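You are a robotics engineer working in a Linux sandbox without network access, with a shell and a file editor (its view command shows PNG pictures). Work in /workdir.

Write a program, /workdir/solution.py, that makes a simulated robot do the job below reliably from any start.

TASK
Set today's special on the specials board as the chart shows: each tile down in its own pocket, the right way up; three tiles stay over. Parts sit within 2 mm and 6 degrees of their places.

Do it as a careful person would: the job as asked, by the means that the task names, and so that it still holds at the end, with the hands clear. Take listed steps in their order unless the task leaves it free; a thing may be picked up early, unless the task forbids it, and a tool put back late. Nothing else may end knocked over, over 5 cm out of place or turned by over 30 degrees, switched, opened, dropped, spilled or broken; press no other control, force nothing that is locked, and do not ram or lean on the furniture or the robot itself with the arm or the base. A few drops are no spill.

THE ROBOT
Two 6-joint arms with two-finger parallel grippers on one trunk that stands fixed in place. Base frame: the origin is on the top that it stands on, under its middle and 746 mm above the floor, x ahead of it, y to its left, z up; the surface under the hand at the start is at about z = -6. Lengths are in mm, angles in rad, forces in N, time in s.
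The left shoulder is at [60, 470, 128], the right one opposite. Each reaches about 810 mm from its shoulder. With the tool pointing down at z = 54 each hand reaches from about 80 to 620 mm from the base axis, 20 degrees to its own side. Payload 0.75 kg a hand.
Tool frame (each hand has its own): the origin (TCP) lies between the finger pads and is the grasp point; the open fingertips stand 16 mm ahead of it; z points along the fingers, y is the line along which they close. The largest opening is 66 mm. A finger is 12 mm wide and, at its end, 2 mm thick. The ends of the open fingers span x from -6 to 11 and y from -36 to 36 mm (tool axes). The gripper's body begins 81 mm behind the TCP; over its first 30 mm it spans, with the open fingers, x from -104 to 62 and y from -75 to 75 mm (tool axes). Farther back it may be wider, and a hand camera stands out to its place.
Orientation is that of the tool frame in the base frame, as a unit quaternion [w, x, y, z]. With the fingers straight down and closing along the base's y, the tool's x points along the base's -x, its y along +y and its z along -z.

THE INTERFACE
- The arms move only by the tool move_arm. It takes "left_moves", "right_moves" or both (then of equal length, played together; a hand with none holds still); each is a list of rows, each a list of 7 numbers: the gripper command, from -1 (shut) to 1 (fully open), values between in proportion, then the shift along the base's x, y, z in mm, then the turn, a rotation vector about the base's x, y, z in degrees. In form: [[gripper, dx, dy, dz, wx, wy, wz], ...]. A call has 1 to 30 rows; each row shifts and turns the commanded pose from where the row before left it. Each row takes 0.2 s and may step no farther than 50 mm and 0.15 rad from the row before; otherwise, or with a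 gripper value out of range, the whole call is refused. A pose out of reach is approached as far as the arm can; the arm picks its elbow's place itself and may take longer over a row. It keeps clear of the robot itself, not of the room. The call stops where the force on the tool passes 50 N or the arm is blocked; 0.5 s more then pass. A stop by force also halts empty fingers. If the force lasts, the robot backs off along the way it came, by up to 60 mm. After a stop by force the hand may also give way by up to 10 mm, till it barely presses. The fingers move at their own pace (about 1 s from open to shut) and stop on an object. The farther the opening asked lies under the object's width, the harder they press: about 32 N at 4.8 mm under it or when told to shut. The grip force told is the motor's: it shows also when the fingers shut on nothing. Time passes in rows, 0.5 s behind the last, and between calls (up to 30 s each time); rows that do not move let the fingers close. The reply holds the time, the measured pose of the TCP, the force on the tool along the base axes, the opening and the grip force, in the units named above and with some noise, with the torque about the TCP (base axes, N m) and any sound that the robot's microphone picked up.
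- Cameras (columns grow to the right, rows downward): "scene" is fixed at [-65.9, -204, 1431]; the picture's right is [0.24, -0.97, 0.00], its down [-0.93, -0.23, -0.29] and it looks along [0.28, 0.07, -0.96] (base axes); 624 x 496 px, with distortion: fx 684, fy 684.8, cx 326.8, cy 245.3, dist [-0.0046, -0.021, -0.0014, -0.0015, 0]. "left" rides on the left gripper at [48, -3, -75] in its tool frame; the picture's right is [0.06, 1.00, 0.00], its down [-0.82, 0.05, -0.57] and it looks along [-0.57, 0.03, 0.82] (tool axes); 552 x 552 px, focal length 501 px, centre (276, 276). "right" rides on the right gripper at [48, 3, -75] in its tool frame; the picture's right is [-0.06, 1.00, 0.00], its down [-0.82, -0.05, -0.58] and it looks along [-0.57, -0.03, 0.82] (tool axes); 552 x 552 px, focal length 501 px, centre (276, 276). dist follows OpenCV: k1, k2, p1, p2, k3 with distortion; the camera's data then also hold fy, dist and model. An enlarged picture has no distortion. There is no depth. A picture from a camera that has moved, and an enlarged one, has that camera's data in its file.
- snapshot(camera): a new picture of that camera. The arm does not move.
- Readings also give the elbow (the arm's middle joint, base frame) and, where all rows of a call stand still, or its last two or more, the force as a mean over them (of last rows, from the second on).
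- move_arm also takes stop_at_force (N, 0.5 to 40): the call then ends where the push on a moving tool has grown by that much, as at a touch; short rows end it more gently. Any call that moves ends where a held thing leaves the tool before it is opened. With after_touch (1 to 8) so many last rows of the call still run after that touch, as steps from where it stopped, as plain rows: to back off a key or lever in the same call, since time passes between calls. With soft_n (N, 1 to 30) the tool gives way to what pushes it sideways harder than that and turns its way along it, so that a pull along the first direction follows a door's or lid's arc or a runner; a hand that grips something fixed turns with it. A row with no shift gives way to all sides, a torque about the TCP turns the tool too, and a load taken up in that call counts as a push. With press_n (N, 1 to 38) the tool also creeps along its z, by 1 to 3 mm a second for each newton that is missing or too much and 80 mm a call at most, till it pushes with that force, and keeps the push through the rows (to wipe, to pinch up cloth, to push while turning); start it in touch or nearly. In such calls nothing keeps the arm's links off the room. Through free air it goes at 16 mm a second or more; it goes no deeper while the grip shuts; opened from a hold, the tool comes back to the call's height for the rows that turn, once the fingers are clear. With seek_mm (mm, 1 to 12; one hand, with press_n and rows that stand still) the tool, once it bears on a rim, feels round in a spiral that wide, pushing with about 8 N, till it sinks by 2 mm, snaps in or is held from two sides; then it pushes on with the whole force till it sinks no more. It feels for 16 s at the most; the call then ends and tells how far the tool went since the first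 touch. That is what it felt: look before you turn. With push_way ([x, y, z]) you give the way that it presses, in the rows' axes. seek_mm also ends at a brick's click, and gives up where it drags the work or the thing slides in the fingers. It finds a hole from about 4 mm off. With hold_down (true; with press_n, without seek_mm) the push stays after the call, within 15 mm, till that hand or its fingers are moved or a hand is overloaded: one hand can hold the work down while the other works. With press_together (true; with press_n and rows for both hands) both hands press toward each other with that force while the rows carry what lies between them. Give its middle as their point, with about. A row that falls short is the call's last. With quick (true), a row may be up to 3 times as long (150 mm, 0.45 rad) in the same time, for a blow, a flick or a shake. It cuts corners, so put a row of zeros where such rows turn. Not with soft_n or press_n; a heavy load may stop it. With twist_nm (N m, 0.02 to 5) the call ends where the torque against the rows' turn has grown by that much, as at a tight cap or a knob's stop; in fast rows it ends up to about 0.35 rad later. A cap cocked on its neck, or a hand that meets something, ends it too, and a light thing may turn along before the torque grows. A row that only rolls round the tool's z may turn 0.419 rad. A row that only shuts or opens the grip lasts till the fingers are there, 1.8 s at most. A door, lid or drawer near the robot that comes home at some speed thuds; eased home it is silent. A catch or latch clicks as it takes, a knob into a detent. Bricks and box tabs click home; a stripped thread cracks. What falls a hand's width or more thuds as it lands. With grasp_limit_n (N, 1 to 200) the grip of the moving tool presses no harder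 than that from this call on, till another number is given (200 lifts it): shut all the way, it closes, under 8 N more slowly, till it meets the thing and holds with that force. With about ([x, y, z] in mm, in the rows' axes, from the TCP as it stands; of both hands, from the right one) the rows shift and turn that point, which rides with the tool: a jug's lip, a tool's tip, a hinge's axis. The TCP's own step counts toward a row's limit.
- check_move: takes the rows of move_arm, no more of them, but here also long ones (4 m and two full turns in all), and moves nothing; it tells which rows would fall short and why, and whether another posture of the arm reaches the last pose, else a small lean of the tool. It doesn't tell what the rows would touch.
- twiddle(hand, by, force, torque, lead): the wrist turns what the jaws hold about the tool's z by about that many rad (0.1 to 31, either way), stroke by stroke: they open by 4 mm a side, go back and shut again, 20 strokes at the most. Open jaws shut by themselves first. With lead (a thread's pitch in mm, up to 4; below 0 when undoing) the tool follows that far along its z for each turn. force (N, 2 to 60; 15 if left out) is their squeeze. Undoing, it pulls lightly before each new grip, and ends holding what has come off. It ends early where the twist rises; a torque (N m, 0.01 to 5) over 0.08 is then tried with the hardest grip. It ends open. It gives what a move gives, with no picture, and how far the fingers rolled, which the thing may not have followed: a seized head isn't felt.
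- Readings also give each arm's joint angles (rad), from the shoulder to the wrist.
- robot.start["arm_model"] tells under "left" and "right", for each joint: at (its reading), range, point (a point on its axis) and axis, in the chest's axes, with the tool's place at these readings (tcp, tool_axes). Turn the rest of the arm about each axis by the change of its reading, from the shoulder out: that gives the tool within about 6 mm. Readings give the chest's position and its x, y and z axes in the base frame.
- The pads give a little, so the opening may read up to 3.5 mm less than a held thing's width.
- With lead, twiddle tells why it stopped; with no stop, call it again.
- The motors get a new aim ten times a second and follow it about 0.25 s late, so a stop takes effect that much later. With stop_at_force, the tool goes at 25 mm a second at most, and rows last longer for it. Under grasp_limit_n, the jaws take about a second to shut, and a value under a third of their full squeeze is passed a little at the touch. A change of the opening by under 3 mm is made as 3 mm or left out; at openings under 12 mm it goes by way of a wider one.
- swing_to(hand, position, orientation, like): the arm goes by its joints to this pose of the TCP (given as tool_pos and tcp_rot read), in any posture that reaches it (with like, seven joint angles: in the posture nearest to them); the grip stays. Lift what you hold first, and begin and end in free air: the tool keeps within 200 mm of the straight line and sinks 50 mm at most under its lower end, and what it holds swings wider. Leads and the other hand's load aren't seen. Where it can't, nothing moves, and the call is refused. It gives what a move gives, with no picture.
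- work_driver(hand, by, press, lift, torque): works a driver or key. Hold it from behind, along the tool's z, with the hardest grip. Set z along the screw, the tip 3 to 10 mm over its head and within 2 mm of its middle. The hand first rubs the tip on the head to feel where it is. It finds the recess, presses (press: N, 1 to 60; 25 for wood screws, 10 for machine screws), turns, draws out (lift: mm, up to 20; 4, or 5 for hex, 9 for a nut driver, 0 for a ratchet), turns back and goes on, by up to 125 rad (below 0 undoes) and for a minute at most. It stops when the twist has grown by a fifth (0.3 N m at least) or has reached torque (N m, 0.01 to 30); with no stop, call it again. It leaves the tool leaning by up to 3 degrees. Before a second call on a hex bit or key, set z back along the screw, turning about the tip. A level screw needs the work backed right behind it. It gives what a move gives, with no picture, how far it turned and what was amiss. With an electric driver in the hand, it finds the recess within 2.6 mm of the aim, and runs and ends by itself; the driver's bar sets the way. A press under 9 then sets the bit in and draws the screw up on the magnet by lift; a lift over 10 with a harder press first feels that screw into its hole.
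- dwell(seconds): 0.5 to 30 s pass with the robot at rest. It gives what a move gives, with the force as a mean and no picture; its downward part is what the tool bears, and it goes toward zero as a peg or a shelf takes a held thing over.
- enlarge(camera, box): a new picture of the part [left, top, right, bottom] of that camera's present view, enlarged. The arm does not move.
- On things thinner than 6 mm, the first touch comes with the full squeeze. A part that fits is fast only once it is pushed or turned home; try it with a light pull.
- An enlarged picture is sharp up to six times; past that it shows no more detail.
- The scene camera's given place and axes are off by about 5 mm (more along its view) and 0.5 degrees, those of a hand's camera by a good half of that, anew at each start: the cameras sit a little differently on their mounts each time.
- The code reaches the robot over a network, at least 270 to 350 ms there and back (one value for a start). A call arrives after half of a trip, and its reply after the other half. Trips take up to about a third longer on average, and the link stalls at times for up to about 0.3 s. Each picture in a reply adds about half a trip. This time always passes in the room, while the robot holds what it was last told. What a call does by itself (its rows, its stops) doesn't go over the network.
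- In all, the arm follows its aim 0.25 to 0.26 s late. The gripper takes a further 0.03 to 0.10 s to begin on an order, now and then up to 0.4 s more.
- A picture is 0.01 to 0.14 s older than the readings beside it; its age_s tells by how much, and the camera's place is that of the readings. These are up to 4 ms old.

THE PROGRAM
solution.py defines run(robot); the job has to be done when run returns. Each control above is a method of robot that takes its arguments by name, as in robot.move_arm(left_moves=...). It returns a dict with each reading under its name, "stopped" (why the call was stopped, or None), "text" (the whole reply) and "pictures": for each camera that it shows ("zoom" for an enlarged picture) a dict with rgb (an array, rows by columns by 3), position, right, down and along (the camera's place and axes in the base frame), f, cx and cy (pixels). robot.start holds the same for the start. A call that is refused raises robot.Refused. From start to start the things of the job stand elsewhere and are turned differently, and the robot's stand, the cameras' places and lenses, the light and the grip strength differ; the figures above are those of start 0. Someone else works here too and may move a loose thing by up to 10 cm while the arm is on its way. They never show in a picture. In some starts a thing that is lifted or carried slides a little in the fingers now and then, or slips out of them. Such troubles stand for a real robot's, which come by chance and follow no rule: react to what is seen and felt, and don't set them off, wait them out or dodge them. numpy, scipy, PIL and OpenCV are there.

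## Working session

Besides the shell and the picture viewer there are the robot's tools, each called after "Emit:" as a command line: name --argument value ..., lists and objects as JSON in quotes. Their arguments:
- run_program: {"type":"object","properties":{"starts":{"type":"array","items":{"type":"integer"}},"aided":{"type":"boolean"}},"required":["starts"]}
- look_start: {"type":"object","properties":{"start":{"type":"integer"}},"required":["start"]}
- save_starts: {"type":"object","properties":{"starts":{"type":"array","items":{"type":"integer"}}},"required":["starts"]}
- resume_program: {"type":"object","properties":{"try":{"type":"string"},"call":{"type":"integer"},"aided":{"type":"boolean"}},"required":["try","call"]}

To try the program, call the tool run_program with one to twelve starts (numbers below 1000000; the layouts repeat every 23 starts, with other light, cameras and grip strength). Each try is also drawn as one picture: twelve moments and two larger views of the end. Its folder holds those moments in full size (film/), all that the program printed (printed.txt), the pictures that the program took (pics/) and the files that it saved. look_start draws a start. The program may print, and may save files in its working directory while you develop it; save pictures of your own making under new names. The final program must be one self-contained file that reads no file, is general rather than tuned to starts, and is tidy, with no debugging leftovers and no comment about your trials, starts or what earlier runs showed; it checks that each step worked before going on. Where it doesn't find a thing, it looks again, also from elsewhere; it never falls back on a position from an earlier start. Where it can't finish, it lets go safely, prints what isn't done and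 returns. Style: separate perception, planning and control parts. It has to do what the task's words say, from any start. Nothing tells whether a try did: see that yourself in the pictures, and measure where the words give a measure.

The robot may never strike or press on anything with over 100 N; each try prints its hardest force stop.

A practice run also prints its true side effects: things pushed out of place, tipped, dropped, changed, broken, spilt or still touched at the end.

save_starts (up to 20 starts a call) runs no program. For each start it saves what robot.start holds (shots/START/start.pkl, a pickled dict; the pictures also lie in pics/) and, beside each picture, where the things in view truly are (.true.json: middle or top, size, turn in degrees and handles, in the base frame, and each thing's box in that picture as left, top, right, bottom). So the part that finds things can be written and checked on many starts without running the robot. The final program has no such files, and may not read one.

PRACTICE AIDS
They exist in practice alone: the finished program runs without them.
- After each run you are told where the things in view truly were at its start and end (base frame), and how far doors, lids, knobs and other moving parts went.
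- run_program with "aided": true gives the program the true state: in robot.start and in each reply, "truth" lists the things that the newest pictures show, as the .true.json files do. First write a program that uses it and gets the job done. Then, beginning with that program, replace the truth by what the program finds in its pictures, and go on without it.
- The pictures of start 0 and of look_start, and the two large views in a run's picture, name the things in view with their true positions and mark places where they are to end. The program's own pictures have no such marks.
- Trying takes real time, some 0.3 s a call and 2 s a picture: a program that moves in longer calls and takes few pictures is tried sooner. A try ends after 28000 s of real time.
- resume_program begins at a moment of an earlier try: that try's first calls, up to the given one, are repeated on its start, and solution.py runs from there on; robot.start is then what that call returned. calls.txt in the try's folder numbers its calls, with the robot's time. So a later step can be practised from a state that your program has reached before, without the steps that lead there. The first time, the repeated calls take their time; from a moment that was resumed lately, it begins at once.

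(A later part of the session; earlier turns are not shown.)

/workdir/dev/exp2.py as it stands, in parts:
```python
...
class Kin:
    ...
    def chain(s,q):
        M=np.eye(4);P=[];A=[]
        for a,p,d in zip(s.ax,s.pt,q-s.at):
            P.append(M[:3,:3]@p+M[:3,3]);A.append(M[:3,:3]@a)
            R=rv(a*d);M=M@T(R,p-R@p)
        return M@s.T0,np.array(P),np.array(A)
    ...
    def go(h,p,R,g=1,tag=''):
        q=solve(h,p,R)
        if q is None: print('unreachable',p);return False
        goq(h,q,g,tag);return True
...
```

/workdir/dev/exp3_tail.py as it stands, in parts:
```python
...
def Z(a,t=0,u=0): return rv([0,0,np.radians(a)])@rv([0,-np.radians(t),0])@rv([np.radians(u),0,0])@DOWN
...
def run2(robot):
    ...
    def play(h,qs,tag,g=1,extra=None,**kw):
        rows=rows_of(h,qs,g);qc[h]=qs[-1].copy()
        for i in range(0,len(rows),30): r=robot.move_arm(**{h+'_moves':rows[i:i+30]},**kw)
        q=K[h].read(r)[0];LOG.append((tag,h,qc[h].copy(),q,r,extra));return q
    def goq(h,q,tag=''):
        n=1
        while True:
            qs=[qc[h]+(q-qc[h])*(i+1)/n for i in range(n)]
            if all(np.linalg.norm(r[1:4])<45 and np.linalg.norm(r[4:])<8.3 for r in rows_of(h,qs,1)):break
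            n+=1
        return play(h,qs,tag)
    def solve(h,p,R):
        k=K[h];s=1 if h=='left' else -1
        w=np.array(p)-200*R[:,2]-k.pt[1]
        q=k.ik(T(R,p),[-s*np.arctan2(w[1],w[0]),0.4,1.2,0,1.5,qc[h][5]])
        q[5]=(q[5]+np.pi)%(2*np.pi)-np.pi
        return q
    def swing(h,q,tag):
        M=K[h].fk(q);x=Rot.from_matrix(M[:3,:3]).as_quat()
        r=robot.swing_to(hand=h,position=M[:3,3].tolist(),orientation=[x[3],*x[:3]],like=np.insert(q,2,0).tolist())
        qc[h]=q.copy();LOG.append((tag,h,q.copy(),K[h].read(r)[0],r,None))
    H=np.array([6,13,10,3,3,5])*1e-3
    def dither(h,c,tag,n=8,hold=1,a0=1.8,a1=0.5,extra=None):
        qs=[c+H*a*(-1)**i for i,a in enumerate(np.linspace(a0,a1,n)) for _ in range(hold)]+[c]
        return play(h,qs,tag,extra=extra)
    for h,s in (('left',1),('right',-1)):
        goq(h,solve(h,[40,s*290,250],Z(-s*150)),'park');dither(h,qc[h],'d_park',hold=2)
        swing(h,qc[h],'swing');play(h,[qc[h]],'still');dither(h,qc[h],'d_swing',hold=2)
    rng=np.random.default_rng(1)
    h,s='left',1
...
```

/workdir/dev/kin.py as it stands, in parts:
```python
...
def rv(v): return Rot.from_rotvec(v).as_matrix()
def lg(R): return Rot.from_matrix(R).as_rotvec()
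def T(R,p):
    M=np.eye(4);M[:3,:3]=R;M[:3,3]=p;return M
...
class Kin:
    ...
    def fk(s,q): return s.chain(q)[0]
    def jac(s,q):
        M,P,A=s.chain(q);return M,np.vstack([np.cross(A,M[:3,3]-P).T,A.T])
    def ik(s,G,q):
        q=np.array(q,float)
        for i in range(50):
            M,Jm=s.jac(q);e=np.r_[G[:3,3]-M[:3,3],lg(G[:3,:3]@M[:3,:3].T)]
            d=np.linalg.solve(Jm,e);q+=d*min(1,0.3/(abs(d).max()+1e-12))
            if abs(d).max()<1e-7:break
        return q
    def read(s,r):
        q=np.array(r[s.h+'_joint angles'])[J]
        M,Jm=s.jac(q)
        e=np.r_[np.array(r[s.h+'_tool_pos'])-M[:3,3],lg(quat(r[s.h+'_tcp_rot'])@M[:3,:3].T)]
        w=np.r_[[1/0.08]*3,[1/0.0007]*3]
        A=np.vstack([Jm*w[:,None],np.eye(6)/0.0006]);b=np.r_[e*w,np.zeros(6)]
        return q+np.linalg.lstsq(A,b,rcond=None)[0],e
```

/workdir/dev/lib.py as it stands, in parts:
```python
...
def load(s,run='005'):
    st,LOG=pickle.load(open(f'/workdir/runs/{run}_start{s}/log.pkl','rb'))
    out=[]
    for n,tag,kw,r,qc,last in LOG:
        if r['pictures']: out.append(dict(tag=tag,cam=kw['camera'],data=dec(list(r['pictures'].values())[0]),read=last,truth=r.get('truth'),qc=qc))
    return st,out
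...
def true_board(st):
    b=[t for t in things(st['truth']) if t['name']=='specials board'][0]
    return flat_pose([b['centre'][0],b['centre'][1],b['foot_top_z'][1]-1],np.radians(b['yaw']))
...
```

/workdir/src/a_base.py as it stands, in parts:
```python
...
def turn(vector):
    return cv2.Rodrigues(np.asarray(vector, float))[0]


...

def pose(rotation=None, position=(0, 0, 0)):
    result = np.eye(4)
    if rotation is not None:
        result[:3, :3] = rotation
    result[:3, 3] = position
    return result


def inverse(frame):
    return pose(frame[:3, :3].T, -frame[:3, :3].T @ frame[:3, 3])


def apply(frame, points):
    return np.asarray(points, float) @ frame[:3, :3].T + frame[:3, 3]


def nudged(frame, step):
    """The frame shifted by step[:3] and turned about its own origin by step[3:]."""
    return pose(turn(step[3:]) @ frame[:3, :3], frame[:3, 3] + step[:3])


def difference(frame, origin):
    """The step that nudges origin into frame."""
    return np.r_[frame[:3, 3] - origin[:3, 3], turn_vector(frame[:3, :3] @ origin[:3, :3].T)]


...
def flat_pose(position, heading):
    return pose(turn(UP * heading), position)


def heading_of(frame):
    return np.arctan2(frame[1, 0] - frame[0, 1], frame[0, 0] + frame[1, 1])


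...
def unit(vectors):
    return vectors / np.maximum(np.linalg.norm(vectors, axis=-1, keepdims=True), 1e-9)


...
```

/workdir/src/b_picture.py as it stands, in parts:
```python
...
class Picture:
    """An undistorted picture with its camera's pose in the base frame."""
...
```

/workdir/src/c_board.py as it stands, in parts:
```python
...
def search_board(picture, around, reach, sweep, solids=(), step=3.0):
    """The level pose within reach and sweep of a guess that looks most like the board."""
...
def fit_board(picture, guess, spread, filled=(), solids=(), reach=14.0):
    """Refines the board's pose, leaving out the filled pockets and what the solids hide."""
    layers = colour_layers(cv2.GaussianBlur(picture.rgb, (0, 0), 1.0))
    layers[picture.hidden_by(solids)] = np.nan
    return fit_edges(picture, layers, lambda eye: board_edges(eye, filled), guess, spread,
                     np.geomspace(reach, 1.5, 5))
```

```bash
cd /workdir && sed -n 150,152p runs/007_start0/calls.txt | cut -c1-600; cat > dev/fr5.py <<'EOF'
import pickle,sys;sys.path.insert(0,'dev')
from kin import *
f1=lambda v:' '.join(f'{x:5.1f}' for x in v);f2=lambda v:' '.join(f'{x:5.2f}' for x in v)
A=[]
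for s in (0,6):
  st,LOG=pickle.load(open(f'runs/007_start{s}/log.pkl','rb'));K=Kin(st,'left');L=[]
  for tag,h,qc,q,r,x in LOG:
    if tag.startswith('d') and h=='left' or tag=='ramp2':
        C,M=K.fk(qc),K.fk(q);Rz=rv([0,0,q[0]])
        L.append(f'{tag:7}'+f1(Rz@(C[:3,3]-M[:3,3]))+' |'+f1(Rz@lg(C[:3,:3]@M[:3,:3].T)*1e3)+' |'+f1(Rz@r['left_contact_force']))
  A.append(L)
for a,b in zip(*A):print(a,'  ||',b[7:])
EOF
python dev/fr5.py
```

```text
150 247.0 s move_arm
151 251.2 s move_arm
152 255.5 s move_arm
d_park   1.2   0.5  -3.0 | -1.6 -18.6   8.2 | -0.9  -1.8  -1.8   ||   0.8  -0.8  -3.1 | -0.8 -12.7   1.3 | -2.5  -1.2  -2.9
d_swing  1.1   0.2   4.3 | -1.9 -15.5   4.9 |  0.5  -2.8  -0.2   ||   1.8  -0.6   2.5 | -1.5  -8.9  -4.3 | -0.9  -0.5  -0.8
d        2.7  -0.0  12.7 | -1.9 -28.0  -1.8 |  3.0  -0.2   0.2   ||   3.5   0.1  12.9 | -2.8 -26.2  -3.1 |  4.9  -0.2  -0.5
d        4.2  -0.1  15.1 | -2.5 -31.2   0.7 |  4.0   0.2  -1.6   ||   2.8  -0.1  11.7 | -2.2 -25.2  -2.9 |  0.4   0.5  -0.2
d        3.6   0.9  14.0 | -0.9 -31.1   3.7 |  1.4   0.0  -1.8   ||   4.1  -0.7  14.0 | -2.0 -30.6  -0.2 |  3.6  -0.3  -0.9
ramp2    2.3   1.0  13.9 | -0.9 -23.9   3.7 |  9.5   0.4   0.2   ||   2.4  -0.7  12.3 | -2.0 -24.6  -0.2 |  6.7   0.4   0.7
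ramp2    3.6   1.1  13.5 | -1.5 -31.6   1.2 | -1.7   0.3  -1.0   ||   2.5  -0.6  13.3 | -1.2 -24.4  -0.4 | 10.7  -0.6  -0.5
ramp2    2.7   1.1  12.9 | -1.5 -28.1   0.5 |  6.1   0.1   0.7   ||   2.0  -0.6  13.1 | -1.2 -22.8  -0.4 | 11.8   0.7   1.0
ramp2    2.1   1.0  12.3 | -1.5 -25.8   0.5 |  6.8  -0.1   1.0   ||   3.5  -1.1  12.6 | -3.2 -30.5   0.5 |  2.1   0.0  -0.1
ramp2    2.1   1.2  12.4 | -0.9 -25.6   1.7 |  2.4  -0.6   0.1   ||   2.9  -1.1  12.1 | -3.1 -28.5   0.5 |  4.5   0.3  -0.2
ramp2    2.1   1.1  11.7 | -0.5 -26.3   0.3 |  4.7   0.9   0.7   ||   2.5  -1.1  12.4 | -3.2 -24.8   0.5 |  9.7   0.2   0.1
ramp2    1.2   1.2  11.2 | -1.4 -22.9   1.3 |  7.5  -0.7   1.9   ||   2.2  -1.0  12.5 | -3.1 -23.3   0.6 | 10.2   0.4   1.6
ramp2    1.7   0.9  12.6 | -1.4 -23.0   1.0 |  9.4  -0.3   0.8   ||   4.4  -0.4  12.7 | -0.0 -34.6  -0.7 | -1.9  -1.1  -1.7
ramp2    2.4   0.9  12.0 | -1.7 -27.7   0.5 |  0.7  -0.8  -1.0   ||   3.3  -0.4  12.2 | -0.2 -29.9  -0.6 |  3.9  -0.2   0.3
ramp2    5.8   0.9  16.1 | -1.2 -38.5   0.2 | -4.6   0.2  -2.3   ||   5.3  -0.3  13.4 |  0.4 -37.6  -0.7 | -5.2   0.3  -1.2
ramp2    5.7   0.8  14.5 | -1.2 -40.2   0.2 | -9.3   0.8  -2.3   ||   5.6  -0.3  14.0 |  0.4 -38.7  -0.7 | -5.5  -0.5  -1.2
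ramp2    5.6   0.7  15.1 | -2.3 -38.8   1.1 | -5.4  -1.0  -2.6   ||   5.7  -1.0  14.7 | -3.0 -38.1  -0.2 | -4.4   0.2  -0.8
ramp2    6.2   0.7  15.7 | -2.3 -40.8   1.1 | -5.7   0.3  -2.8   ||   6.1  -0.8  14.9 | -2.8 -40.3   0.0 | -9.1   0.7  -2.4
ramp2    6.7   0.7  15.8 | -2.3 -43.2   1.0 | -4.9   0.1  -1.6   ||   5.1  -0.4  15.3 |  1.0 -34.5  -2.2 |  3.6   0.2  -1.5
ramp2    5.6   0.7  16.4 | -1.6 -37.6   0.3 |  0.1  -1.1  -1.9   ||   5.5  -0.4  15.9 |  0.3 -36.1  -1.9 | -3.1   0.3  -1.7
ramp2    6.3   0.8  16.9 | -1.6 -40.4   0.3 | -6.2   0.3  -2.6   ||   6.4  -0.3  16.4 |  0.4 -39.9  -2.0 | -3.5   0.2  -2.9
ramp2    6.3   0.9  16.2 | -1.6 -41.1   0.4 | -6.7   0.3  -2.4   ||   6.4  -0.2  15.5 |  0.4 -40.5  -1.8 | -8.0  -0.1  -2.8
ramp2    6.9   0.9  16.5 | -0.9 -43.7   0.2 | -6.5  -0.1  -2.9   ||   6.0  -0.4  15.1 |  0.9 -39.8  -2.2 | -8.7   0.2  -2.5
ramp2    5.5   0.9  15.8 | -2.3 -37.9   1.8 |  0.3   0.0  -1.3   ||   5.4  -1.1  14.1 | -2.9 -38.5  -0.3 | -4.1   0.3  -1.1
d        3.4   0.0  13.8 |  0.8 -27.5   1.4 |  5.3  -0.4  -0.3   ||   3.7  -0.5  12.8 | -2.7 -26.5   0.9 |  6.9  -0.3  -0.3
d        2.8   1.0  13.2 |  1.0 -27.9   0.7 |  5.1  -1.0  -0.6   ||   3.5  -0.2  14.1 | -1.8 -29.9   2.6 |  4.1   0.0  -1.2
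d        3.2   0.3  13.8 |  0.3 -24.7   2.5 |  8.9  -0.9  -0.9   ||   3.6   0.3  12.8 |  1.0 -29.7   1.5 |  5.5   0.1   0.2
dithA    4.0   1.3  15.3 | -1.0 -30.9   2.9 |  3.0  -0.2  -1.1   ||   4.5   1.2  15.5 |  0.3 -34.0   3.4 |  2.0   0.4  -1.7
dithA    4.5  -0.2  15.6 |  0.4 -36.3   0.5 |  4.8   0.8  -1.9   ||   3.7  -0.7  15.8 | -1.1 -32.3   2.9 |  8.3   1.2  -1.8
dithA    4.3   0.8  13.5 | -1.5 -30.9   1.6 |  0.3  -0.1  -1.6   ||   4.6   0.1  14.3 | -1.1 -32.1   2.9 |  3.9  -0.4  -1.4
dithA    4.4   1.0  13.3 | -1.3 -30.3   2.2 | -1.1  -0.1  -0.8   ||   4.8   1.3  13.1 |  0.8 -30.0   2.8 |  1.0   0.3   0.2
dithA    3.9   0.6  13.8 | -1.3 -28.6  -0.2 |  3.1  -0.1  -0.8   ||   4.1  -0.4  14.2 |  0.9 -29.8   2.9 | -0.5   0.9  -0.6
dithA    2.9   1.7  12.6 | -1.8 -24.2   3.8 |  8.7  -0.8   1.1   ||   5.5   2.0  14.3 |  2.3 -31.2   6.5 | -5.0  -0.1  -1.6
dithA    5.3  -0.3  15.2 | -1.4 -37.6   3.1 | -2.2  -0.0  -2.2   ||   4.6  -0.3  15.0 |  0.4 -32.6  -2.5 |  3.9   0.6  -1.1
dithA    4.3   1.2  15.2 |  0.2 -33.4   2.7 |  8.0   0.3   0.3   ||   5.0   1.8  16.5 |  1.3 -37.0   1.1 |  4.8  -0.7  -1.6
dithA    4.7  -0.9  12.7 | -0.3 -30.3   1.4 | -4.0   0.3  -1.7   ||   5.2  -0.4  13.2 |  0.4 -31.4  -0.1 | -2.0   0.7  -0.5
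dithA    4.0   1.6  14.3 |  1.1 -29.9   2.9 |  3.8  -0.8  -2.0   ||   4.9   2.2  15.3 | -0.4 -34.7   5.4 |  4.7  -0.4  -1.7
dithA    4.9   2.0  11.2 | -1.4 -27.8   2.8 | -3.5   0.5  -0.4   ||   4.7   1.4  11.8 |  1.0 -24.6   6.4 | -2.6  -0.5   0.5
dithA    3.5   1.1  13.9 | -1.0 -30.1   3.4 |  5.5  -0.2  -0.6   ||   4.7   0.7  16.6 | -3.2 -34.5   5.5 |  5.1   0.4  -3.3
dithB    4.8  -0.2  14.8 | -3.1 -31.0   3.1 |  3.1   0.2  -0.3   ||   4.9  -1.0  14.2 | -1.7 -32.4   0.3 |  1.9   0.8  -0.6
dithB    4.4   0.0  11.7 | -1.2 -30.3   2.0 | -2.9   0.5   0.3   ||   5.1  -1.6  12.9 | -1.8 -32.1  -3.2 | -4.7  -0.2  -1.5
dithB    5.2  -0.1  13.1 | -0.6 -34.3   2.7 | -6.6  -0.4  -1.9   ||   5.9  -0.0  15.4 |  2.1 -34.1  -3.1 |  1.4  -0.2  -1.3
dithB    4.3  -0.4  11.0 | -1.4 -28.3  -2.7 | -0.7   0.2  -0.2   ||   3.5  -1.0  12.8 | -0.5 -26.7   1.6 |  4.2   0.4   0.4
dithB    3.4   1.6  12.4 | -1.2 -26.5   1.6 |  2.5  -0.6   0.2   ||   4.9  -0.2  13.7 | -1.9 -32.5   2.1 |  2.9  -1.4  -0.5
dithB    5.1   0.3  12.1 | -1.0 -32.9  -2.5 | -5.6   0.1  -1.4   ||   5.1  -0.9  14.3 | -0.0 -32.0   1.6 |  2.5   0.3  -0.7
dithB    4.4   1.0  14.1 | -0.1 -28.8   2.2 |  7.7  -0.5  -1.0   ||   5.1  -0.3  13.8 | -0.2 -30.9   4.8 |  2.4   0.1  -1.2
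dithB    3.7  -0.5  12.7 | -1.0 -27.7  -2.0 |  6.3  -0.1   0.8   ||   5.5   0.3  13.6 |  1.1 -34.0   5.1 | -3.9   0.2  -1.4
dithB    4.8  -0.0  12.5 |  0.5 -29.6   2.1 | -1.9   0.5  -1.1   ||   5.9  -0.1  13.5 | -1.2 -31.9   5.0 | -1.6  -0.1  -0.5
dithB    4.2   0.8  12.1 |  0.7 -25.3   3.4 |  5.9  -0.7  -1.4   ||   3.6   0.2  12.9 | -1.1 -26.3   2.3 |  7.6  -0.0  -0.4
dithB    5.4   0.9  13.0 | -0.8 -30.5   3.8 |  3.5  -0.1  -1.7   ||   4.7  -0.2  13.5 | -2.1 -31.8   1.8 |  6.0  -0.7  -1.7
dithB    5.3   1.4  13.4 | -1.8 -33.0   5.4 | -2.5  -0.7  -1.5   ||   4.2  -0.4  13.1 | -2.6 -28.8   2.3 |  6.1  -0.3   0.2
dithC    6.5   0.2  16.0 | -1.7 -38.8   4.8 | -1.9   0.5  -2.9   ||   4.7  -0.8  15.6 | -1.0 -32.0   1.5 | 10.0   0.2   0.0
dithC    5.5   1.6  11.6 | -1.1 -30.6   5.3 | -6.3   0.5  -1.1   ||   6.5   0.9  12.1 |  1.2 -31.6   1.0 | -6.5  -0.2  -1.1
dithC    5.3   0.0  16.7 | -0.9 -34.3   5.3 |  8.8   0.0  -1.3   ||   6.2   0.0  15.2 |  1.0 -35.0   0.3 |  2.6   0.5  -1.4
dithC    5.8  -0.0  11.9 | -1.7 -30.4   3.8 | -5.4  -0.7  -1.2   ||   4.6   0.2  10.3 | -1.0 -25.4   2.4 | -7.0   0.5  -1.0
dithC    4.7   1.9  14.9 |  0.1 -31.1   5.9 |  7.0  -0.1  -1.2   ||   5.5   1.8  15.6 | -0.1 -34.1   4.7 | -0.2  -1.0  -2.3
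dithC    4.7   0.3  15.2 | -0.1 -32.4   1.9 | 10.9   0.2   0.3   ||   4.7   1.3  13.1 |  0.9 -29.2   3.3 |  5.0  -0.6  -0.5
dithC    6.8   1.0  13.2 | -1.9 -35.0   5.1 | -3.7  -0.8  -2.4   ||   5.7   1.9  12.8 |  0.7 -29.6   7.4 | -2.8  -0.8  -0.5
dithC    6.7   0.7  14.5 |  0.2 -38.2   4.8 | -1.0   1.0  -1.7   ||   6.0   1.0  14.2 |  0.5 -32.9   6.2 | -2.4   0.7  -2.3
dithC    5.6  -0.1  13.3 | -2.2 -30.3   5.0 |  0.3   0.1  -1.4   ||   5.2  -0.1  13.9 | -0.9 -29.3   5.6 |  0.8  -0.3  -1.3
dithC    7.3   0.2  14.0 | -1.5 -40.1   5.2 | -8.9  -0.2  -2.7   ||   4.1   0.4  12.2 |  0.2 -24.7   4.6 |  5.7  -0.8   0.6
dithC    5.5   1.0  15.5 | -0.2 -34.3   4.6 |  7.6   0.4  -1.7   ||   5.8   1.3  16.1 |  0.3 -36.2   5.7 |  2.3  -0.3  -3.0
dithC    5.8   1.2  10.9 | -2.6 -28.4   5.3 | -9.8  -0.4  -1.4   ||   5.1   1.3  11.9 |  1.9 -28.1   5.3 | -2.3   0.5  -1.1
dithD    5.6   0.7  12.7 | -0.1 -30.2  -0.6 | -2.4  -1.1   0.3   ||   4.3  -0.2  14.3 | -0.6 -27.4   5.1 |  3.6  -0.1  -0.2
dithD    5.3   0.3  13.8 | -0.4 -31.3   4.6 | -1.9  -0.0   0.1   ||   4.9   0.4  13.9 | -0.3 -28.6   6.3 |  5.5  -0.5   0.6
dithD    4.3  -0.3  12.7 | -1.3 -26.0   5.3 |  3.3  -0.3  -0.2   ||   6.7   1.0  15.2 |  1.0 -34.9   2.8 |  2.4  -0.1  -1.6
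dithD    7.3  -0.3  12.7 |  0.0 -36.5   2.6 | -9.9   0.4  -3.0   ||   5.5  -0.3  13.4 | -1.1 -31.0   3.5 | -1.5  -0.4  -0.6
dithD    6.9   1.0  14.2 | -0.6 -37.0   6.1 | -5.4  -0.5  -1.4   ||   5.9  -0.1  13.9 | -0.9 -27.9   7.1 |  4.9   0.6  -0.6
dithD    5.3  -0.1  12.7 |  1.0 -29.9   6.1 | -0.7   0.1  -0.7   ||   5.9  -0.2  14.8 |  1.0 -31.5   6.0 |  2.9   1.1  -0.7
dithD    4.8   0.2  14.1 |  1.6 -28.0   3.2 |  8.4   1.0  -0.8   ||   4.6  -0.7  12.5 | -2.7 -24.3   5.1 |  0.5  -0.2  -1.1
dithD    6.1   0.2  12.7 |  0.2 -33.5   2.6 | -3.0   0.3  -0.7   ||   5.7   0.6  14.0 |  0.8 -31.6   1.7 | -1.8   0.1  -1.0
dithD    6.5   0.6  15.0 |  2.1 -36.5   0.0 | -1.6  -0.6  -2.4   ||   5.4   0.5  15.2 |  0.9 -31.2   5.6 |  5.7  -0.2  -0.6
dithD    6.2   0.7  12.5 |  0.2 -33.7   5.0 | -3.9  -0.5  -1.5   ||   6.1  -0.0  13.2 | -0.7 -28.7   6.2 |  4.3  -0.2   0.0
dithD    5.2   0.3  13.8 | -0.6 -30.5   6.3 |  0.3   0.4  -1.7   ||   4.8   0.3  14.9 | -0.7 -27.6   6.2 | 10.0   0.6  -1.1
dithD    4.9   0.3  15.0 | -0.9 -28.3   3.3 |  5.2  -0.7   0.1   ||   6.0   0.1  13.7 | -0.9 -30.9   5.9 | -5.5   0.2  -2.0
d_stop  -0.4  -1.1   3.3 | -1.2   3.6   3.4 |  4.8   0.1  -0.5   ||   1.3  -0.7   2.6 |  2.0  -4.6  -1.1 | -0.9   0.7  -0.8
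```

```bash
cd /workdir && python - <<'EOF'
t=open('dev/exp3_tail.py').read()
a=t.index("    H=np.array([6,13")
t=t[:a]+'''
    for h,s in (('left',1),('right',-1)): goq(h,solve(h,[40,s*290,250],Z(-s*150)),'park')
    rng=np.random.default_rng(1)
    h,s='left',1;k=K[h]
    S=dict(lead=np.zeros(6),q=LOG[0][3])
    def step(dq,H,tag,extra,n=1):
        way=np.where(abs(dq)>[.0006,.001,.001,.002,.002,.004],np.sign(dq),0)
        slack=way*np.maximum(H-way*S['lead'],0)
        c0=qc[h].copy()
        q=play(h,[c0+slack+dq*(i+1)/n for i in range(n)],tag,extra=extra)
        S['lead']=np.clip(S['lead']+qc[h]-c0,-H,H);S['q']=q
    HS=dict(a=np.array([4.5,10,4,2,2,3])*1e-3,b=np.array([4.5,10,4,2,2,3])*1e-3,c=np.array([4.5,10,6,0,0,3])*1e-3)
    for i in range(24):
        v='abc'[i%3];H=HS[v]
        p=np.array([rng.uniform(280,410),rng.uniform(20,120),60.]);R=Z(-90)
        q1=solve(h,p+[0,0,25],R);c0=qc[h].copy();S['q']=goq(h,q1+[0,-.02,-.008,0,0,0],'go');S['lead']=np.clip(S['lead']+qc[h]-c0,-H,H)
        G=T(R,p)
        step(k.ik(G,S['q'])-S['q'],H,'down',(v,G),3)
        for rep in range(2):
            if rep: G=T(R,p+np.r_[rng.normal(0,1.2,2),0])
            for it in range(10):
                M,Jm=k.jac(S['q']);e=G[:3,3]-M[:3,3]
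                if np.hypot(*e[:2])<0.6 and abs(e[2])<1.5:break
                dq=k.ik(G,S['q'])-S['q'] if v=='a' else np.r_[np.linalg.solve(Jm[:3,:3],e),0,0,0]
                step(dq*0.7,H,f'creep{rep}',(v,G))
        G=k.fk(S['q']);G[2,3]-=6
        step(k.ik(G,S['q'])-S['q'],H,'sink',(v,G),3)
        G=G.copy();G[2,3]+=60
        step(k.ik(G,S['q'])-S['q'],H,'up',(v,G),3)
'''
open('dev/exp4_tail.py','w').write(t)
EOF
cat dev/kin.py dev/exp4_tail.py > solution.py
```

```text
(no output)
```

Emit:
run_program --starts '[0,6]' --aided true

```text
start 0: the program ran to its end; ended at 361 s after 291 calls; force stops 0; side effects: none; picture: runs/008_start0/film.png
truly, at the start (base frame, mm): specials board middle [370.0, -24.0, 4.0], turned -88.0 degrees; letter tile middle [258.0, 358.0, 12.0], turned 150.0 degrees; letter tile middle [449.0, 289.0, 12.0], turned -94.0 degrees; letter tile middle [294.0, -235.0, 12.0], turned -6.0 degrees; letter tile middle [531.0, -346.0, 12.0], turned -26.0 degrees; letter tile middle [322.0, 178.0, 12.0], turned -128.0 degrees; letter tile middle [415.0, 201.0, 12.0], turned 35.0 degrees; letter tile middle [176.0, 251.0, 8.0], turned 30.0 degrees; letter tile middle [300.0, -329.0, 12.0], turned -98.0 degrees; letter tile middle [581.0, -435.0, 7.0], turned 57.0 degrees; letter tile middle [192.0, 144.0, 8.0], turned 66.0 degrees; letter tile middle [392.0, -313.0, 12.0], turned -89.0 degrees; price tile middle [312.0, -501.0, 2.0], turned 32.0 degrees; price tile middle [538.0, -267.0, 12.0], turned -29.0 degrees; price tile middle [454.0, 353.0, 12.0], turned -78.0 degrees; price tile middle [354.0, 297.0, 12.0], turned -172.0 degrees
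truly, at the end (base frame, mm): specials board middle [370.0, -24.0, 4.0], turned -88.0 degrees; letter tile middle [449.0, 289.0, 12.0], turned -94.0 degrees; letter tile middle [294.0, -235.0, 12.0], turned -6.0 degrees; letter tile middle [531.0, -346.0, 12.0], turned -26.0 degrees; letter tile middle [322.0, 178.0, 12.0], turned -128.0 degrees; letter tile middle [415.0, 201.0, 12.0], turned 35.0 degrees; letter tile middle [176.0, 251.0, 8.0], turned 30.0 degrees; letter tile middle [300.0, -329.0, 12.0], turned -98.0 degrees; letter tile middle [581.0, -435.0, 7.0], turned 57.0 degrees; letter tile middle [192.0, 144.0, 8.0], turned 66.0 degrees; letter tile middle [392.0, -313.0, 12.0], turned -89.0 degrees; price tile middle [312.0, -501.0, 2.0], turned 32.0 degrees; price tile middle [538.0, -267.0, 12.0], turned -29.0 degrees; price tile middle [454.0, 353.0, 12.0], turned -78.0 degrees; price tile middle [354.0, 297.0, 12.0], turned -172.0 degrees; spare letter tile middle [389.0, -225.0, 12.0], turned -87.0 degrees

start 6: the program ran to its end; ended at 335 s after 282 calls; force stops 0; side effects: none; picture: runs/008_start6/film.png
truly, at the start (base frame, mm): specials board middle [360.0, 49.0, 7.0], turned -92.0 degrees; letter tile middle [355.0, 547.0, 11.0], turned -119.0 degrees; letter tile middle [567.0, 383.0, 12.0], turned 30.0 degrees; letter tile middle [275.0, -162.0, 15.0], turned -12.0 degrees; letter tile middle [417.0, -327.0, 15.0], turned 74.0 degrees; letter tile middle [390.0, 268.0, 15.0], turned 96.0 degrees; letter tile middle [483.0, 267.0, 15.0], turned 162.0 degrees; letter tile middle [297.0, 432.0, 15.0], turned 96.0 degrees; letter tile middle [267.0, -287.0, 15.0], turned 84.0 degrees; letter tile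 middle [406.0, -420.0, 5.0], turned -14.0 degrees; letter tile middle [293.0, 337.0, 15.0], turned -125.0 degrees; letter tile middle [363.0, -251.0, 15.0], turned -95.0 degrees; price tile middle [269.0, -425.0, 5.0], turned 11.0 degrees; price tile middle [506.0, -155.0, 15.0], turned 18.0 degrees; price tile middle [486.0, 488.0, 15.0], turned 66.0 degrees; price tile middle [398.0, 389.0, 15.0], turned 180.0 degrees
truly, at the end (base frame, mm): specials board middle [360.0, 49.0, 7.0], turned -92.0 degrees; letter tile middle [355.0, 547.0, 11.0], turned -119.0 degrees; letter tile middle [567.0, 383.0, 12.0], turned 30.0 degrees; letter tile middle [390.0, 268.0, 15.0], turned 96.0 degrees; letter tile middle [483.0, 267.0, 15.0], turned 162.0 degrees; letter tile middle [297.0, 432.0, 15.0], turned 96.0 degrees; letter tile middle [267.0, -287.0, 15.0], turned 84.0 degrees; letter tile middle [406.0, -420.0, 5.0], turned -14.0 degrees; letter tile middle [293.0, 337.0, 15.0], turned -125.0 degrees; price tile middle [269.0, -425.0, 5.0], turned 11.0 degrees; price tile middle [506.0, -155.0, 15.0], turned 18.0 degrees; price tile middle [486.0, 488.0, 15.0], turned 66.0 degrees; price tile middle [398.0, 389.0, 15.0], turned 180.0 degrees; tile board middle [363.0, -251.0, 1.0], turned -95.0 degrees; chart middle [661.0, 41.0, 129.0], turned -94.0 degrees; spare price tile middle [355.0, -338.0, 15.0], turned 80.0 degrees
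```

```bash
cd /workdir && cat > dev/fr6.py <<'EOF'
import pickle,sys;sys.path.insert(0,'dev')
from kin import *
f1=lambda v:' '.join(f'{x:4.1f}' for x in v)
run=sys.argv[1]
from collections import defaultdict
E=defaultdict(list);N=defaultdict(list);shown=0
for s in (0,6):
  st,LOG=pickle.load(open(f'runs/{run}_start{s}/log.pkl','rb'));K=Kin(st,'left');prev=None;line=''
  for tag,h,qc,q,r,x in LOG:
    if x is None: continue
    v,G=x;M=K.fk(q);Rz=rv([0,0,q[0]]);e=Rz@(M[:3,3]-G[:3,3])
    E[v,tag].append(np.r_[e,Rz@lg(M[:3,:3]@G[:3,:3].T)*1e3])
    if tag!=prev:N[v,tag].append(0)
    N[v,tag][-1]+=1
    line+=f' {tag[0]+tag[-1] if tag!=prev else ""}[{f1(e)}]';prev=tag
    if tag=='up':
        if shown<12:print(v,line)
        shown+=1;line=''
for k in sorted(E):
    if k[1].startswith('creep'):print(k,N[k],sum(N[k])/16)
    else:print(k,f1(np.mean(E[k],0)),'|',f1(np.std(E[k],0)))
EOF
python dev/fr6.py 008
```

```text
a  dn[ 2.8 -0.7  2.5] c0[ 1.2 -0.8 -0.3] [-0.8 -0.8 -0.6] [-0.9 -0.8 -0.5] [-0.1  0.4 -0.8] c1[-2.1  1.1 -0.4] [-1.2  0.4 -0.1] [ 0.1  0.1 -0.0] sk[ 2.2 -0.1  2.0] up[-1.3  0.1 -4.6]
b  dn[ 2.3  1.1  1.3] c0[ 1.1 -0.7 -0.7] [ 0.3 -0.9 -0.5] [ 0.0 -0.4 -0.5] c1[ 1.0 -0.3 -0.5] [-0.0  0.5  0.1] sk[-0.0  0.5  2.0] up[-1.7  1.3 -5.6]
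c  dn[ 1.2 -0.1  2.9] c0[ 0.3 -0.1 -0.1] c1[-0.4 -0.4 -0.6] sk[-0.1  1.4  1.1] up[ 0.5 -0.1 -4.0]
a  dn[-1.8  0.8  1.0] c0[-1.7  1.0 -1.1] [-2.3  0.4 -2.0] [-1.3 -1.7 -0.6] [ 0.9 -1.9 -0.4] [-0.3 -1.1 -0.4] [-0.3 -1.1 -0.4] [-0.3  0.9 -0.3] [-0.3  1.0 -0.3] [ 0.0  1.0 -0.0] [ 1.4  0.0 -0.2] c1[ 1.2 -0.1  0.2] [ 0.2 -0.6  0.2] sk[ 0.7 -0.7  2.4] up[-1.3 -0.1 -5.2]
b  dn[ 2.2  1.6  3.1] c0[-0.6  0.5 -1.2] [-0.9 -0.1 -1.4] [-0.1 -0.1 -0.1] c1[ 0.0  0.9 -0.1] [ 0.1  0.4 -0.1] sk[ 1.8 -1.0  2.3] up[-1.4 -0.2 -4.6]
c  dn[ 1.5 -1.6  2.8] c0[ 0.1 -1.3  0.1] [ 0.0 -1.3 -0.2] [ 0.0 -0.1 -0.2] c1[-0.5 -1.0 -1.2] [-0.3  0.4 -1.5] sk[ 0.0  0.4  1.9] up[ 0.9 -0.2 -5.1]
a  dn[-1.2 -0.9  4.0] c0[-0.8 -0.4  0.2] [-1.2 -0.1 -1.5] [-1.2 -0.1 -1.5] [ 0.3 -0.2  0.3] sk[ 2.5 -0.1  2.9] up[-0.9 -0.5 -3.7]
b  dn[-1.3  0.4  1.0] c0[-0.2  0.6 -0.3] [-0.2  0.6 -0.3] [-0.5  0.6 -1.0] [-1.0  0.4 -1.1] [-0.3  0.1 -0.8] c1[ 2.1 -1.1  0.9] [ 1.0 -1.2  0.4] [ 0.3  0.2 -0.1] sk[-0.9 -0.0  1.1] up[-1.4 -0.4 -4.6]
c  dn[ 2.0 -0.0  1.0] c0[ 0.9  0.8 -1.1] [ 0.6  0.0 -1.2] [ 0.5 -0.1 -0.0] c1[-1.2 -2.5  0.9] [ 0.3 -1.8  1.0] [ 0.8 -0.1  1.0] [ 0.4  0.8  0.4] [-0.6  0.5 -0.3] [-1.3  0.6 -1.4] [-0.1  0.1 -0.5] sk[ 0.8 -0.2  2.8] up[-0.1 -0.8 -5.6]
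a  dn[-0.5 -0.4  1.3] c1[-0.3  1.0 -2.1] [-2.3  1.1 -2.2] [-0.3  0.9 -0.3] [-0.2  0.7  0.1] [-0.3  0.5  0.1] sk[ 1.9  0.0  3.4] up[-1.6 -1.4 -4.2]
b  dn[ 3.1 -1.4  3.3] c0[ 1.1 -1.8  0.0] [ 0.7 -0.9 -0.2] [ 0.6 -0.7 -0.3] [-0.5 -0.2 -1.9] [-0.6  0.4 -1.3] [-0.3  0.9  0.7] [-0.1  1.2  0.7] [-0.4  0.5  0.3] [-0.4  0.5  0.3] [-0.4  0.1 -0.4] c1[ 0.0  0.8 -0.4] [-0.4  0.2 -0.6] sk[ 2.0 -0.2  2.1] up[-2.5 -0.7 -4.8]
c  dn[ 1.1  0.0  2.2] c0[ 1.1  0.1 -0.2] [-0.2 -0.1 -1.3] sk[-1.6 -1.3 -0.5] up[ 1.6 -0.4 -4.0]
('a', 'creep0') [4, 10, 4, 8, 7, 5, 7, 9, 9, 8, 5, 4, 7, 6, 7] 6.25
('a', 'creep1') [3, 2, 5, 4, 2, 10, 2, 1, 4, 4, 2, 4, 10, 3] 3.5
('a', 'down')  1.0  0.3  2.7  0.1 -5.5 -1.9 |  2.2  1.1  0.9  2.0  5.1  3.8
('a', 'sink')  1.5 -0.2  2.1 -0.8 -8.5 -0.6 |  1.0  0.3  1.0  2.0  4.5  1.9
('a', 'up') -1.0 -0.3 -4.9  0.3 11.6 -1.2 |  0.7  0.6  1.4  2.3  3.9  2.5
('b', 'creep0') [3, 3, 5, 10, 4, 3, 3, 4, 4, 2, 10, 5, 5, 5, 2] 4.25
('b', 'creep1') [2, 2, 3, 2, 3, 10, 4, 1, 5, 2, 8, 2, 3, 3, 3] 3.3125
('b', 'down')  0.6  0.1  2.2  0.7 -6.0 -0.3 |  2.1  1.1  1.1  1.8  4.0  5.0
('b', 'sink')  0.6 -0.2  2.6 -1.0 -3.7  0.1 |  1.0  0.4  1.2  1.4  4.4  1.6
('b', 'up') -1.4 -0.2 -5.5 -0.0 12.4 -1.1 |  0.6  0.7  0.8  2.1  2.2  1.5
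('c', 'creep0') [1, 3, 3, 2, 2, 8, 5, 1, 1, 5, 2, 1, 3, 3, 3, 6] 3.0625
('c', 'creep1') [1, 2, 7, 5, 10, 2, 6, 1, 6, 2, 2, 3, 2, 2] 3.1875
('c', 'down')  1.0 -0.2  2.4  0.5 -1.5 -3.1 |  1.0  1.2  0.6  1.4  3.5  4.5
('c', 'sink')  0.2  0.1  2.0 -0.4 -3.5  0.1 |  0.7  0.6  1.0  2.1  3.5  1.9
('c', 'up')  0.6 -0.2 -5.1 -0.0  6.5 -0.7 |  0.6  0.4  0.8  1.6  3.5  1.9
```

```bash
cd /workdir
ls runs/005_start0/pics | wc -l; ls runs/005_start0/pics | head -12; ls runs/005_start0/pics | tail -3; cat > dev/fr7.py <<'EOF'
exec(open('/workdir/dev/lib.py').read())
for s in (0,6,11,13,21,8):
    st,LOG=pickle.load(open(f'runs/005_start{s}/log.pkl','rb'))
    print(sum(len(e[3]['pictures']) for e in LOG),end=' ')
    for h in('left','right'):
        K=Kin(st,h);X=[];Y=[];prev=None
        for n,tag,kw,r,qc,last in LOG:
            if h+'_moves' in kw and len(kw[h+'_moves'])<30:
                q=K.read(r)[0]
                if prev is not None:
                    M,P,A=K.chain(q);X.append(np.r_[np.hypot(*(P[4]-P[1])[:2])/1e3,np.sign(q-prev)]);Y.append(np.r_[(qc[h]-q)*1e3,K.fk(qc[h])[2,3]-M[2,3]])
                prev=q
        X=np.array(X);Y=np.array(Y);o=[]
        for j in (0,1,2,4):
            A=np.c_[np.ones(len(X)),X[:,0],X[:,1+j]];c=np.linalg.lstsq(A,Y[:,j],rcond=None)[0];o.append(f'j{j} {c.round(0)} {np.std(Y[:,j]-A@c):.1f}')
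        print(s,h,*o)
for s in range(23):
    st=pickle.load(open(f'shots/{s}/start.pkl','rb'));print(s,np.round(st['left_tool_pos']),np.round(st['right_tool_pos']),end='; ')
EOF
python dev/fr7.py
```

```text
124
000_left.json
000_left.png
000_right.json
000_right.png
000_scene.json
000_scene.png
004_scene.json
004_scene.png
005_zoom.json
005_zoom.png
006_zoom.json
006_zoom.png
150_right.png
153_right.json
153_right.png
59 0 left j0 [  3. -11.   4.] 2.6 j1 [ 24. -83.  13.] 5.2 j2 [ 13. -11.   9.] 9.4 j4 [-25.   4.   3.] 4.6
0 right j0 [ 4. -8.  4.] 3.3 j1 [ 15. -70.  12.] 3.3 j2 [  4. -17.  10.] 4.5 j4 [-14.  13.   4.] 4.1
59 6 left j0 [ 2. -7.  4.] 3.0 j1 [ 16. -70.  11.] 4.0 j2 [11.  1.  8.] 5.5 j4 [-22.  -4.   4.] 3.5
6 right j0 [-0.  0.  4.] 3.3 j1 [ 11. -51.  11.] 3.1 j2 [  4. -24.   9.] 4.7 j4 [-14.   8.   4.] 3.7
59 11 left j0 [  6. -14.   4.] 4.9 j1 [ 15. -65.  11.] 4.7 j2 [  6. -11.   9.] 6.5 j4 [-25.  25.   2.] 4.9
11 right j0 [ 2. -2.  4.] 3.4 j1 [ 20. -86.  12.] 6.9 j2 [-2. 11.  7.] 8.3 j4 [ -8. -12.   4.] 5.2
59 13 left j0 [  5. -10.   6.] 2.8 j1 [  7. -41.  11.] 6.2 j2 [  9. -18.   9.] 8.4 j4 [-23.  15.   4.] 4.5
13 right j0 [ 1. -2.  5.] 2.8 j1 [  8. -54.  14.] 3.9 j2 [ 12. -27.   8.] 6.6 j4 [-14.   3.   3.] 4.2
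59 21 left j0 [0. 2. 4.] 2.5 j1 [ 11. -51.  14.] 4.4 j2 [ 33. -60.   9.] 6.6 j4 [-37.  31.   4.] 4.2
21 right j0 [ 1. -6.  4.] 2.6 j1 [ 19. -88.  12.] 5.2 j2 [-14.  25.   8.] 6.9 j4 [ -0. -13.   3.] 5.6
59 8 left j0 [ 10. -14.   2.] 3.2 j1 [ 25. -86.  14.] 8.7 j2 [ 14. -13.   8.] 9.6 j4 [-25.   3.   2.] 5.5
8 right j0 [-1.  3.  5.] 3.5 j1 [ 12. -66.  11.] 4.8 j2 [-10.  11.  10.] 5.3 j4 [-5.  1.  2.] 4.3
0 [348.  55. 228.] [ 277. -221.  297.]; 1 [330. 125. 204.] [ 349. -229.  247.]; 2 [342.  86. 210.] [ 269. -231.  331.]; 3 [287.  16. 204.] [ 304. -288.  304.]; 4 [331. 123. 251.] [ 323. -141.  209.]; 5 [336. 103. 208.] [ 440. -366.  230.]; 6 [343.  79. 208.] [ 299. -189.  288.]; 7 [347.  66. 242.] [ 318. -153.  272.]; 8 [287.  14. 212.] [ 300. -329.  284.]; 9 [350.  41. 211.] [ 331. -255.  213.]; 10 [346.  67. 211.] [ 344. -236.  260.]; 11 [331. 124. 254.] [ 360. -211.  213.]; 12 [287.  15. 202.] [ 290. -202.  305.]; 13 [335. 113. 243.] [ 350. -227.  207.]; 14 [337. 105. 239.] [ 313. -163.  238.]; 15 [341.  87. 206.] [ 315. -160.  259.]; 16 [287.  16. 203.] [ 390. -383.  278.]; 17 [344.  77. 208.] [ 402. -270.  210.]; 18 [342.  86. 231.] [ 353. -222.  212.]; 19 [337. 100. 203.] [ 346. -234.  248.]; 20 [287.   1. 204.] [ 430. -323.  206.]; 21 [286.  16. 209.] [ 307. -284.  254.]; 22 [351.  24. 202.] [ 292. -200.  308.]; 
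```

```bash
cd /workdir && cat > src/e_model.py <<'EOF'

# ======================================================================================
# Planning: the arms' geometry
# ======================================================================================

JOINTS = [0, 1, 3, 4, 5, 6]                   # those of the seven readings that move
DOWN = np.diag([-1.0, 1.0, -1.0])
WRIST = np.array([0.0, 0.0, -200.0])          # in the tool frame
FINGERTIP = np.array([3.7, 0.0, 16.2])
WRIST_REACH = 600.0
ERROR_SPREAD = np.array([0.02] * 3 + [0.06] * 3 + [3.0] * 3 + [0.006] * 3)    # joints, camera mount


class ArmModel:
    """An arm's kinematics, with the errors of its joint readings and of its camera's mount."""

    def __init__(self, start, side):
        data = start["arm_model"][side]
        chest = pose(np.transpose(start["chest axes"]), start["chest position"])
        self.side = side
        self.at, self.limits = (np.array(data[key])[JOINTS] for key in ("at", "range"))
        self.points = apply(chest, data["point"])[JOINTS]
        self.axes = unit(np.array(data["axis"])[JOINTS] @ chest[:3, :3].T)
        self.shoulder = self.points[1]
        self.outward = np.sign(self.shoulder[1])
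        self.start_tool = chest @ pose(nearest_turn(np.transpose(data["tool_axes"])), data["tcp"])
        self.told_mount = inverse(self.start_tool) @ Picture(start["pictures"][side]).camera
        self.errors = np.zeros(len(ERROR_SPREAD))

    @property
    def mount(self):
        return nudged(self.told_mount, self.errors[6:])

    def chain(self, joints):
        """The tool's pose as the robot tells it, and its Jacobian."""
        frame, points, axes = np.eye(4), [], []
        for point, axis, angle in zip(self.points, self.axes, joints - self.at):
            points.append(apply(frame, point))
            axes.append(frame[:3, :3] @ axis)
            rotation = turn(axis * angle)
            frame = frame @ pose(rotation, point - rotation @ point)
        frame = frame @ self.start_tool
        return frame, np.hstack([np.cross(axes, frame[:3, 3] - points), axes]).T

    def tool(self, joints):
        """Where the tool truly is at these readings."""
        return self.chain(joints + self.errors[:6])[0]

    def told_joints(self, frame, seed):
        """The readings near seed at which the robot tells this pose of the tool, if there are any."""
        joints = np.array(seed, float)
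        for _ in range(25):
            tool, jacobian = self.chain(joints)
            step = np.linalg.lstsq(jacobian, difference(frame, tool), rcond=None)[0]
            joints += step / max(1.0, abs(step).max() / 0.5)
            if abs(step).max() < 1e-3:
                return joints
        return None

    def joints_for(self, frame, seed=None, spare=0.0):
        """The readings that truly put the tool there, if the arm can with spare mm to go."""
        wrist = apply(frame, WRIST) - self.shoulder
        if np.linalg.norm(wrist) > WRIST_REACH - spare:
            return None
        if seed is None:
            bearing = np.arctan2(wrist[1], wrist[0])
            roll = wrapped(heading_of(frame[:3, :3] @ DOWN) - bearing)
            seed = [-self.outward * bearing, 0.2, 1.5, 0.0, 1.5, self.outward * roll]
        joints = self.told_joints(frame, seed + self.errors[:6])
        if joints is None:
            return None
        joints = joints - self.errors[:6]
        room = np.minimum(joints - self.limits[:, 0], self.limits[:, 1] - joints).min()
        return joints if room > 0.03 + 0.01 * spare and joints[4] > 0.25 else None


def calibrate(models, sightings, board):
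    """Sets the models' errors so that all sightings (model, joints, board in the camera's frame)
    show one level board. Returns that board and the sightings that agree with it."""
    def placed(values):
        for model, errors in zip(models, values[4:].reshape(len(models), -1)):
            model.errors = errors * ERROR_SPREAD
        return flat_pose(board[:3, 3] + 30 * values[:3], heading_of(board) + 0.03 * values[3])

    def misses(values, chosen):
        frame = placed(values)
        return np.array([difference(model.tool(joints) @ model.mount @ seen, frame)
                         for model, joints, seen in chosen]) / [0.5, 0.5, 0.5, 0.003, 0.003, 0.0015]

    values, chosen = np.zeros(4 + len(models) * len(ERROR_SPREAD)), sightings
    for tolerance in (30.0, 10.0, 6.0):
        if chosen:
            values = least_squares(lambda trial: np.r_[misses(trial, chosen).ravel(), trial], values,
                                   loss="soft_l1", f_scale=tolerance / 3, max_nfev=10).x
            worst = abs(misses(values, sightings)).max(axis=1)
            chosen = list(itertools.compress(sightings, worst < tolerance))
    return placed(values), chosen

EOF
python - <<'EOF'
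t=open('/workdir/src/a_base.py').read()
t=t.replace('''def pose(rotation''','''def nearest_turn(matrix):
    return Rotation.from_matrix(matrix).as_matrix()


def wrapped(angle):
    return (angle + np.pi) % (2 * np.pi) - np.pi


def pose(rotation''',1)
open('/workdir/src/a_base.py','w').write(t)
EOF
cat > dev/t_cal2.py <<'EOF'
exec(open('/workdir/dev/lib.py').read())
import os
def finger_solids(gap):
    o=np.array([[10.5,-1,17.5],[-3,-1,17.5],[10.5,4,17.5],[-3,4,17.5],[-14,-1,-45],[-14,14,-45],[25,-1,-45],[25,14,-45]])
    return [(o+[0,gap/2,0])*[1,s,1] for s in(-1,1)]
S={}
for s in (0,6,11,13,21,8):
    st,P=load(s);M={h:ArmModel(st,h) for h in('left','right')}
    sp=Picture(st['pictures']['scene']);B=search_board(sp,flat_pose([380,0,12],-np.pi/2),200,0.6)
    L=[];t=time.time();sup=[]
    for e in P:
        if e['tag']!='board':continue
        p=Picture(e['data']);m=M[e['cam']];tool=p.camera@inverse(m.told_mount)
        q=m.told_joints(tool,np.array(e['read'][e['cam']+'_joint angles'])[JOINTS]);p.fingers=[apply(tool,f) for f in finger_solids(66)]
        f=fit_board(p,search_board(p,B,70,0.16),[30,30,30,.1,.1,.1]);sup.append(round(f.support,2) if f else 0)
        if f and f.support>0.7:L.append((m,q,inverse(p.camera)@f.frame))
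    t1=time.time();Bc,ch=calibrate(list(M.values()),L,B)
    print(s,sorted(sup)[:6],len(L),len(ch),round(t1-t,1),round(time.time()-t1,1),difference(Bc,true_board(st)),difference(B,true_board(st)))
    for m in M.values():print('   ',m.errors*([1e3]*6+[1]*3+[1e3]*3))
    print('   res',np.std([difference(m.tool(q)@m.mount@X,Bc) for m,q,X in ch],0)*[1,1,1,1e3,1e3,1e3])
    S[s]=([(m.side,q,X) for m,q,X in L],B,{h:m.errors for h,m in M.items()})
pickle.dump(S,open('dev/cal2.pkl','wb'))
EOF
python dev/t_cal2.py
```

```text
0 [np.float64(0.9), np.float64(0.91), np.float64(0.95), np.float64(0.95), np.float64(0.96), np.float64(0.96)] 32 32 2.9 2.1 [-0.13 -0.98  0.49  0.    0.   -0.  ] [ -5.51 -13.65  -2.     0.     0.     0.01]
    [ -7.93  -7.68   4.61  30.11  -9.21 -43.48  -0.    -2.24  -4.82   3.96   3.28   0.81]
    [ -4.37  -2.52  -5.23   3.55  18.69 -25.96  -3.73  -5.23   1.6   -8.71   4.25   0.48]
   res [0.24 0.32 0.31 2.4  1.67 0.93]
6 [np.float64(0.21), np.float64(0.35), np.float64(0.95), np.float64(0.95), np.float64(0.95), np.float64(0.98)] 30 30 2.8 2.5 [5.67 3.9  1.31 0.   0.   0.02] [  3.81 -28.34  -4.     0.     0.    -0.01]
    [-37.06  -6.57   1.54  54.7   14.17  13.89  -1.63   2.59  -4.24   0.81   1.79  -0.59]
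    [ -6.7   -1.22  -6.86  49.76 -40.38 -17.39  -1.09  -1.58  -1.01  -3.03  -1.75   0.11]
   res [0.27 0.26 0.29 1.78 1.56 0.68]
11 [np.float64(0.4), np.float64(0.87), np.float64(0.95), np.float64(0.95), np.float64(0.97), np.float64(0.97)] 31 31 2.8 2.0 [ 4.48 -1.9   1.28  0.    0.   -0.01] [-3.54  3.42 -7.    0.    0.   -0.01]
    [ 16.22  -1.03  -4.73 -26.12 -38.52 -24.24  -0.94  -0.53   0.33   2.96   2.16   0.35]
    [-28.79  -5.14  -0.41  56.08   8.78  92.78  -0.65  -0.68   1.36  -1.67   1.12   0.86]
   res [0.17 0.2  0.3  1.5  1.4  0.69]
13 [np.float64(0.93), np.float64(0.97), np.float64(0.97), np.float64(0.97), np.float64(0.97), np.float64(0.97)] 32 32 2.7 2.2 [ 5.51 -3.04  0.04  0.    0.   -0.02] [ 0.78  8.41  0.    0.    0.   -0.01]
    [ 16.89   5.72  -7.21 -20.5  -38.85  29.99   0.08  -0.53  -2.48   0.07  -3.94  -0.19]
    [-11.86  -7.05   1.7    8.29  -5.36  57.56   2.41  -0.37  -0.64  -9.55  -4.75   0.62]
   res [0.23 0.24 0.38 2.02 2.03 0.55]
21 [np.float64(0.32), np.float64(0.94), np.float64(0.96), np.float64(0.96), np.float64(0.96), np.float64(0.97)] 31 31 2.6 2.0 [-6.05 -2.89 -1.17  0.    0.    0.  ] [ 0.09 -0.58 -5.    0.    0.    0.01]
    [ 4.74 -2.73  4.93  4.88 15.36  2.   -2.3   0.53 -1.03 -6.18  3.58 -0.1 ]
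    [ -0.18  -2.72   4.29 -18.9   38.06  39.41  -0.96  -1.81   0.65   1.66   2.06   0.7 ]
   res [0.17 0.17 0.21 0.72 0.79 0.53]
8 [np.float64(0.92), np.float64(0.94), np.float64(0.95), np.float64(0.95), np.float64(0.95), np.float64(0.96)] 32 32 2.8 2.3 [-1.99 -0.99  0.58  0.    0.   -0.01] [ 8.95 -7.62 -7.    0.    0.    0.  ]
    [-19.5   -5.64  -7.96  51.13  25.58  79.79  -0.05   0.88  -0.79   6.15   0.03  -0.84]
    [ 2.18 -2.69 -3.39 -8.07 15.76 14.32 -2.65 -1.    1.64 -1.79 -3.58  0.3 ]
   res [0.26 0.24 0.4  2.11 2.41 0.86]
```

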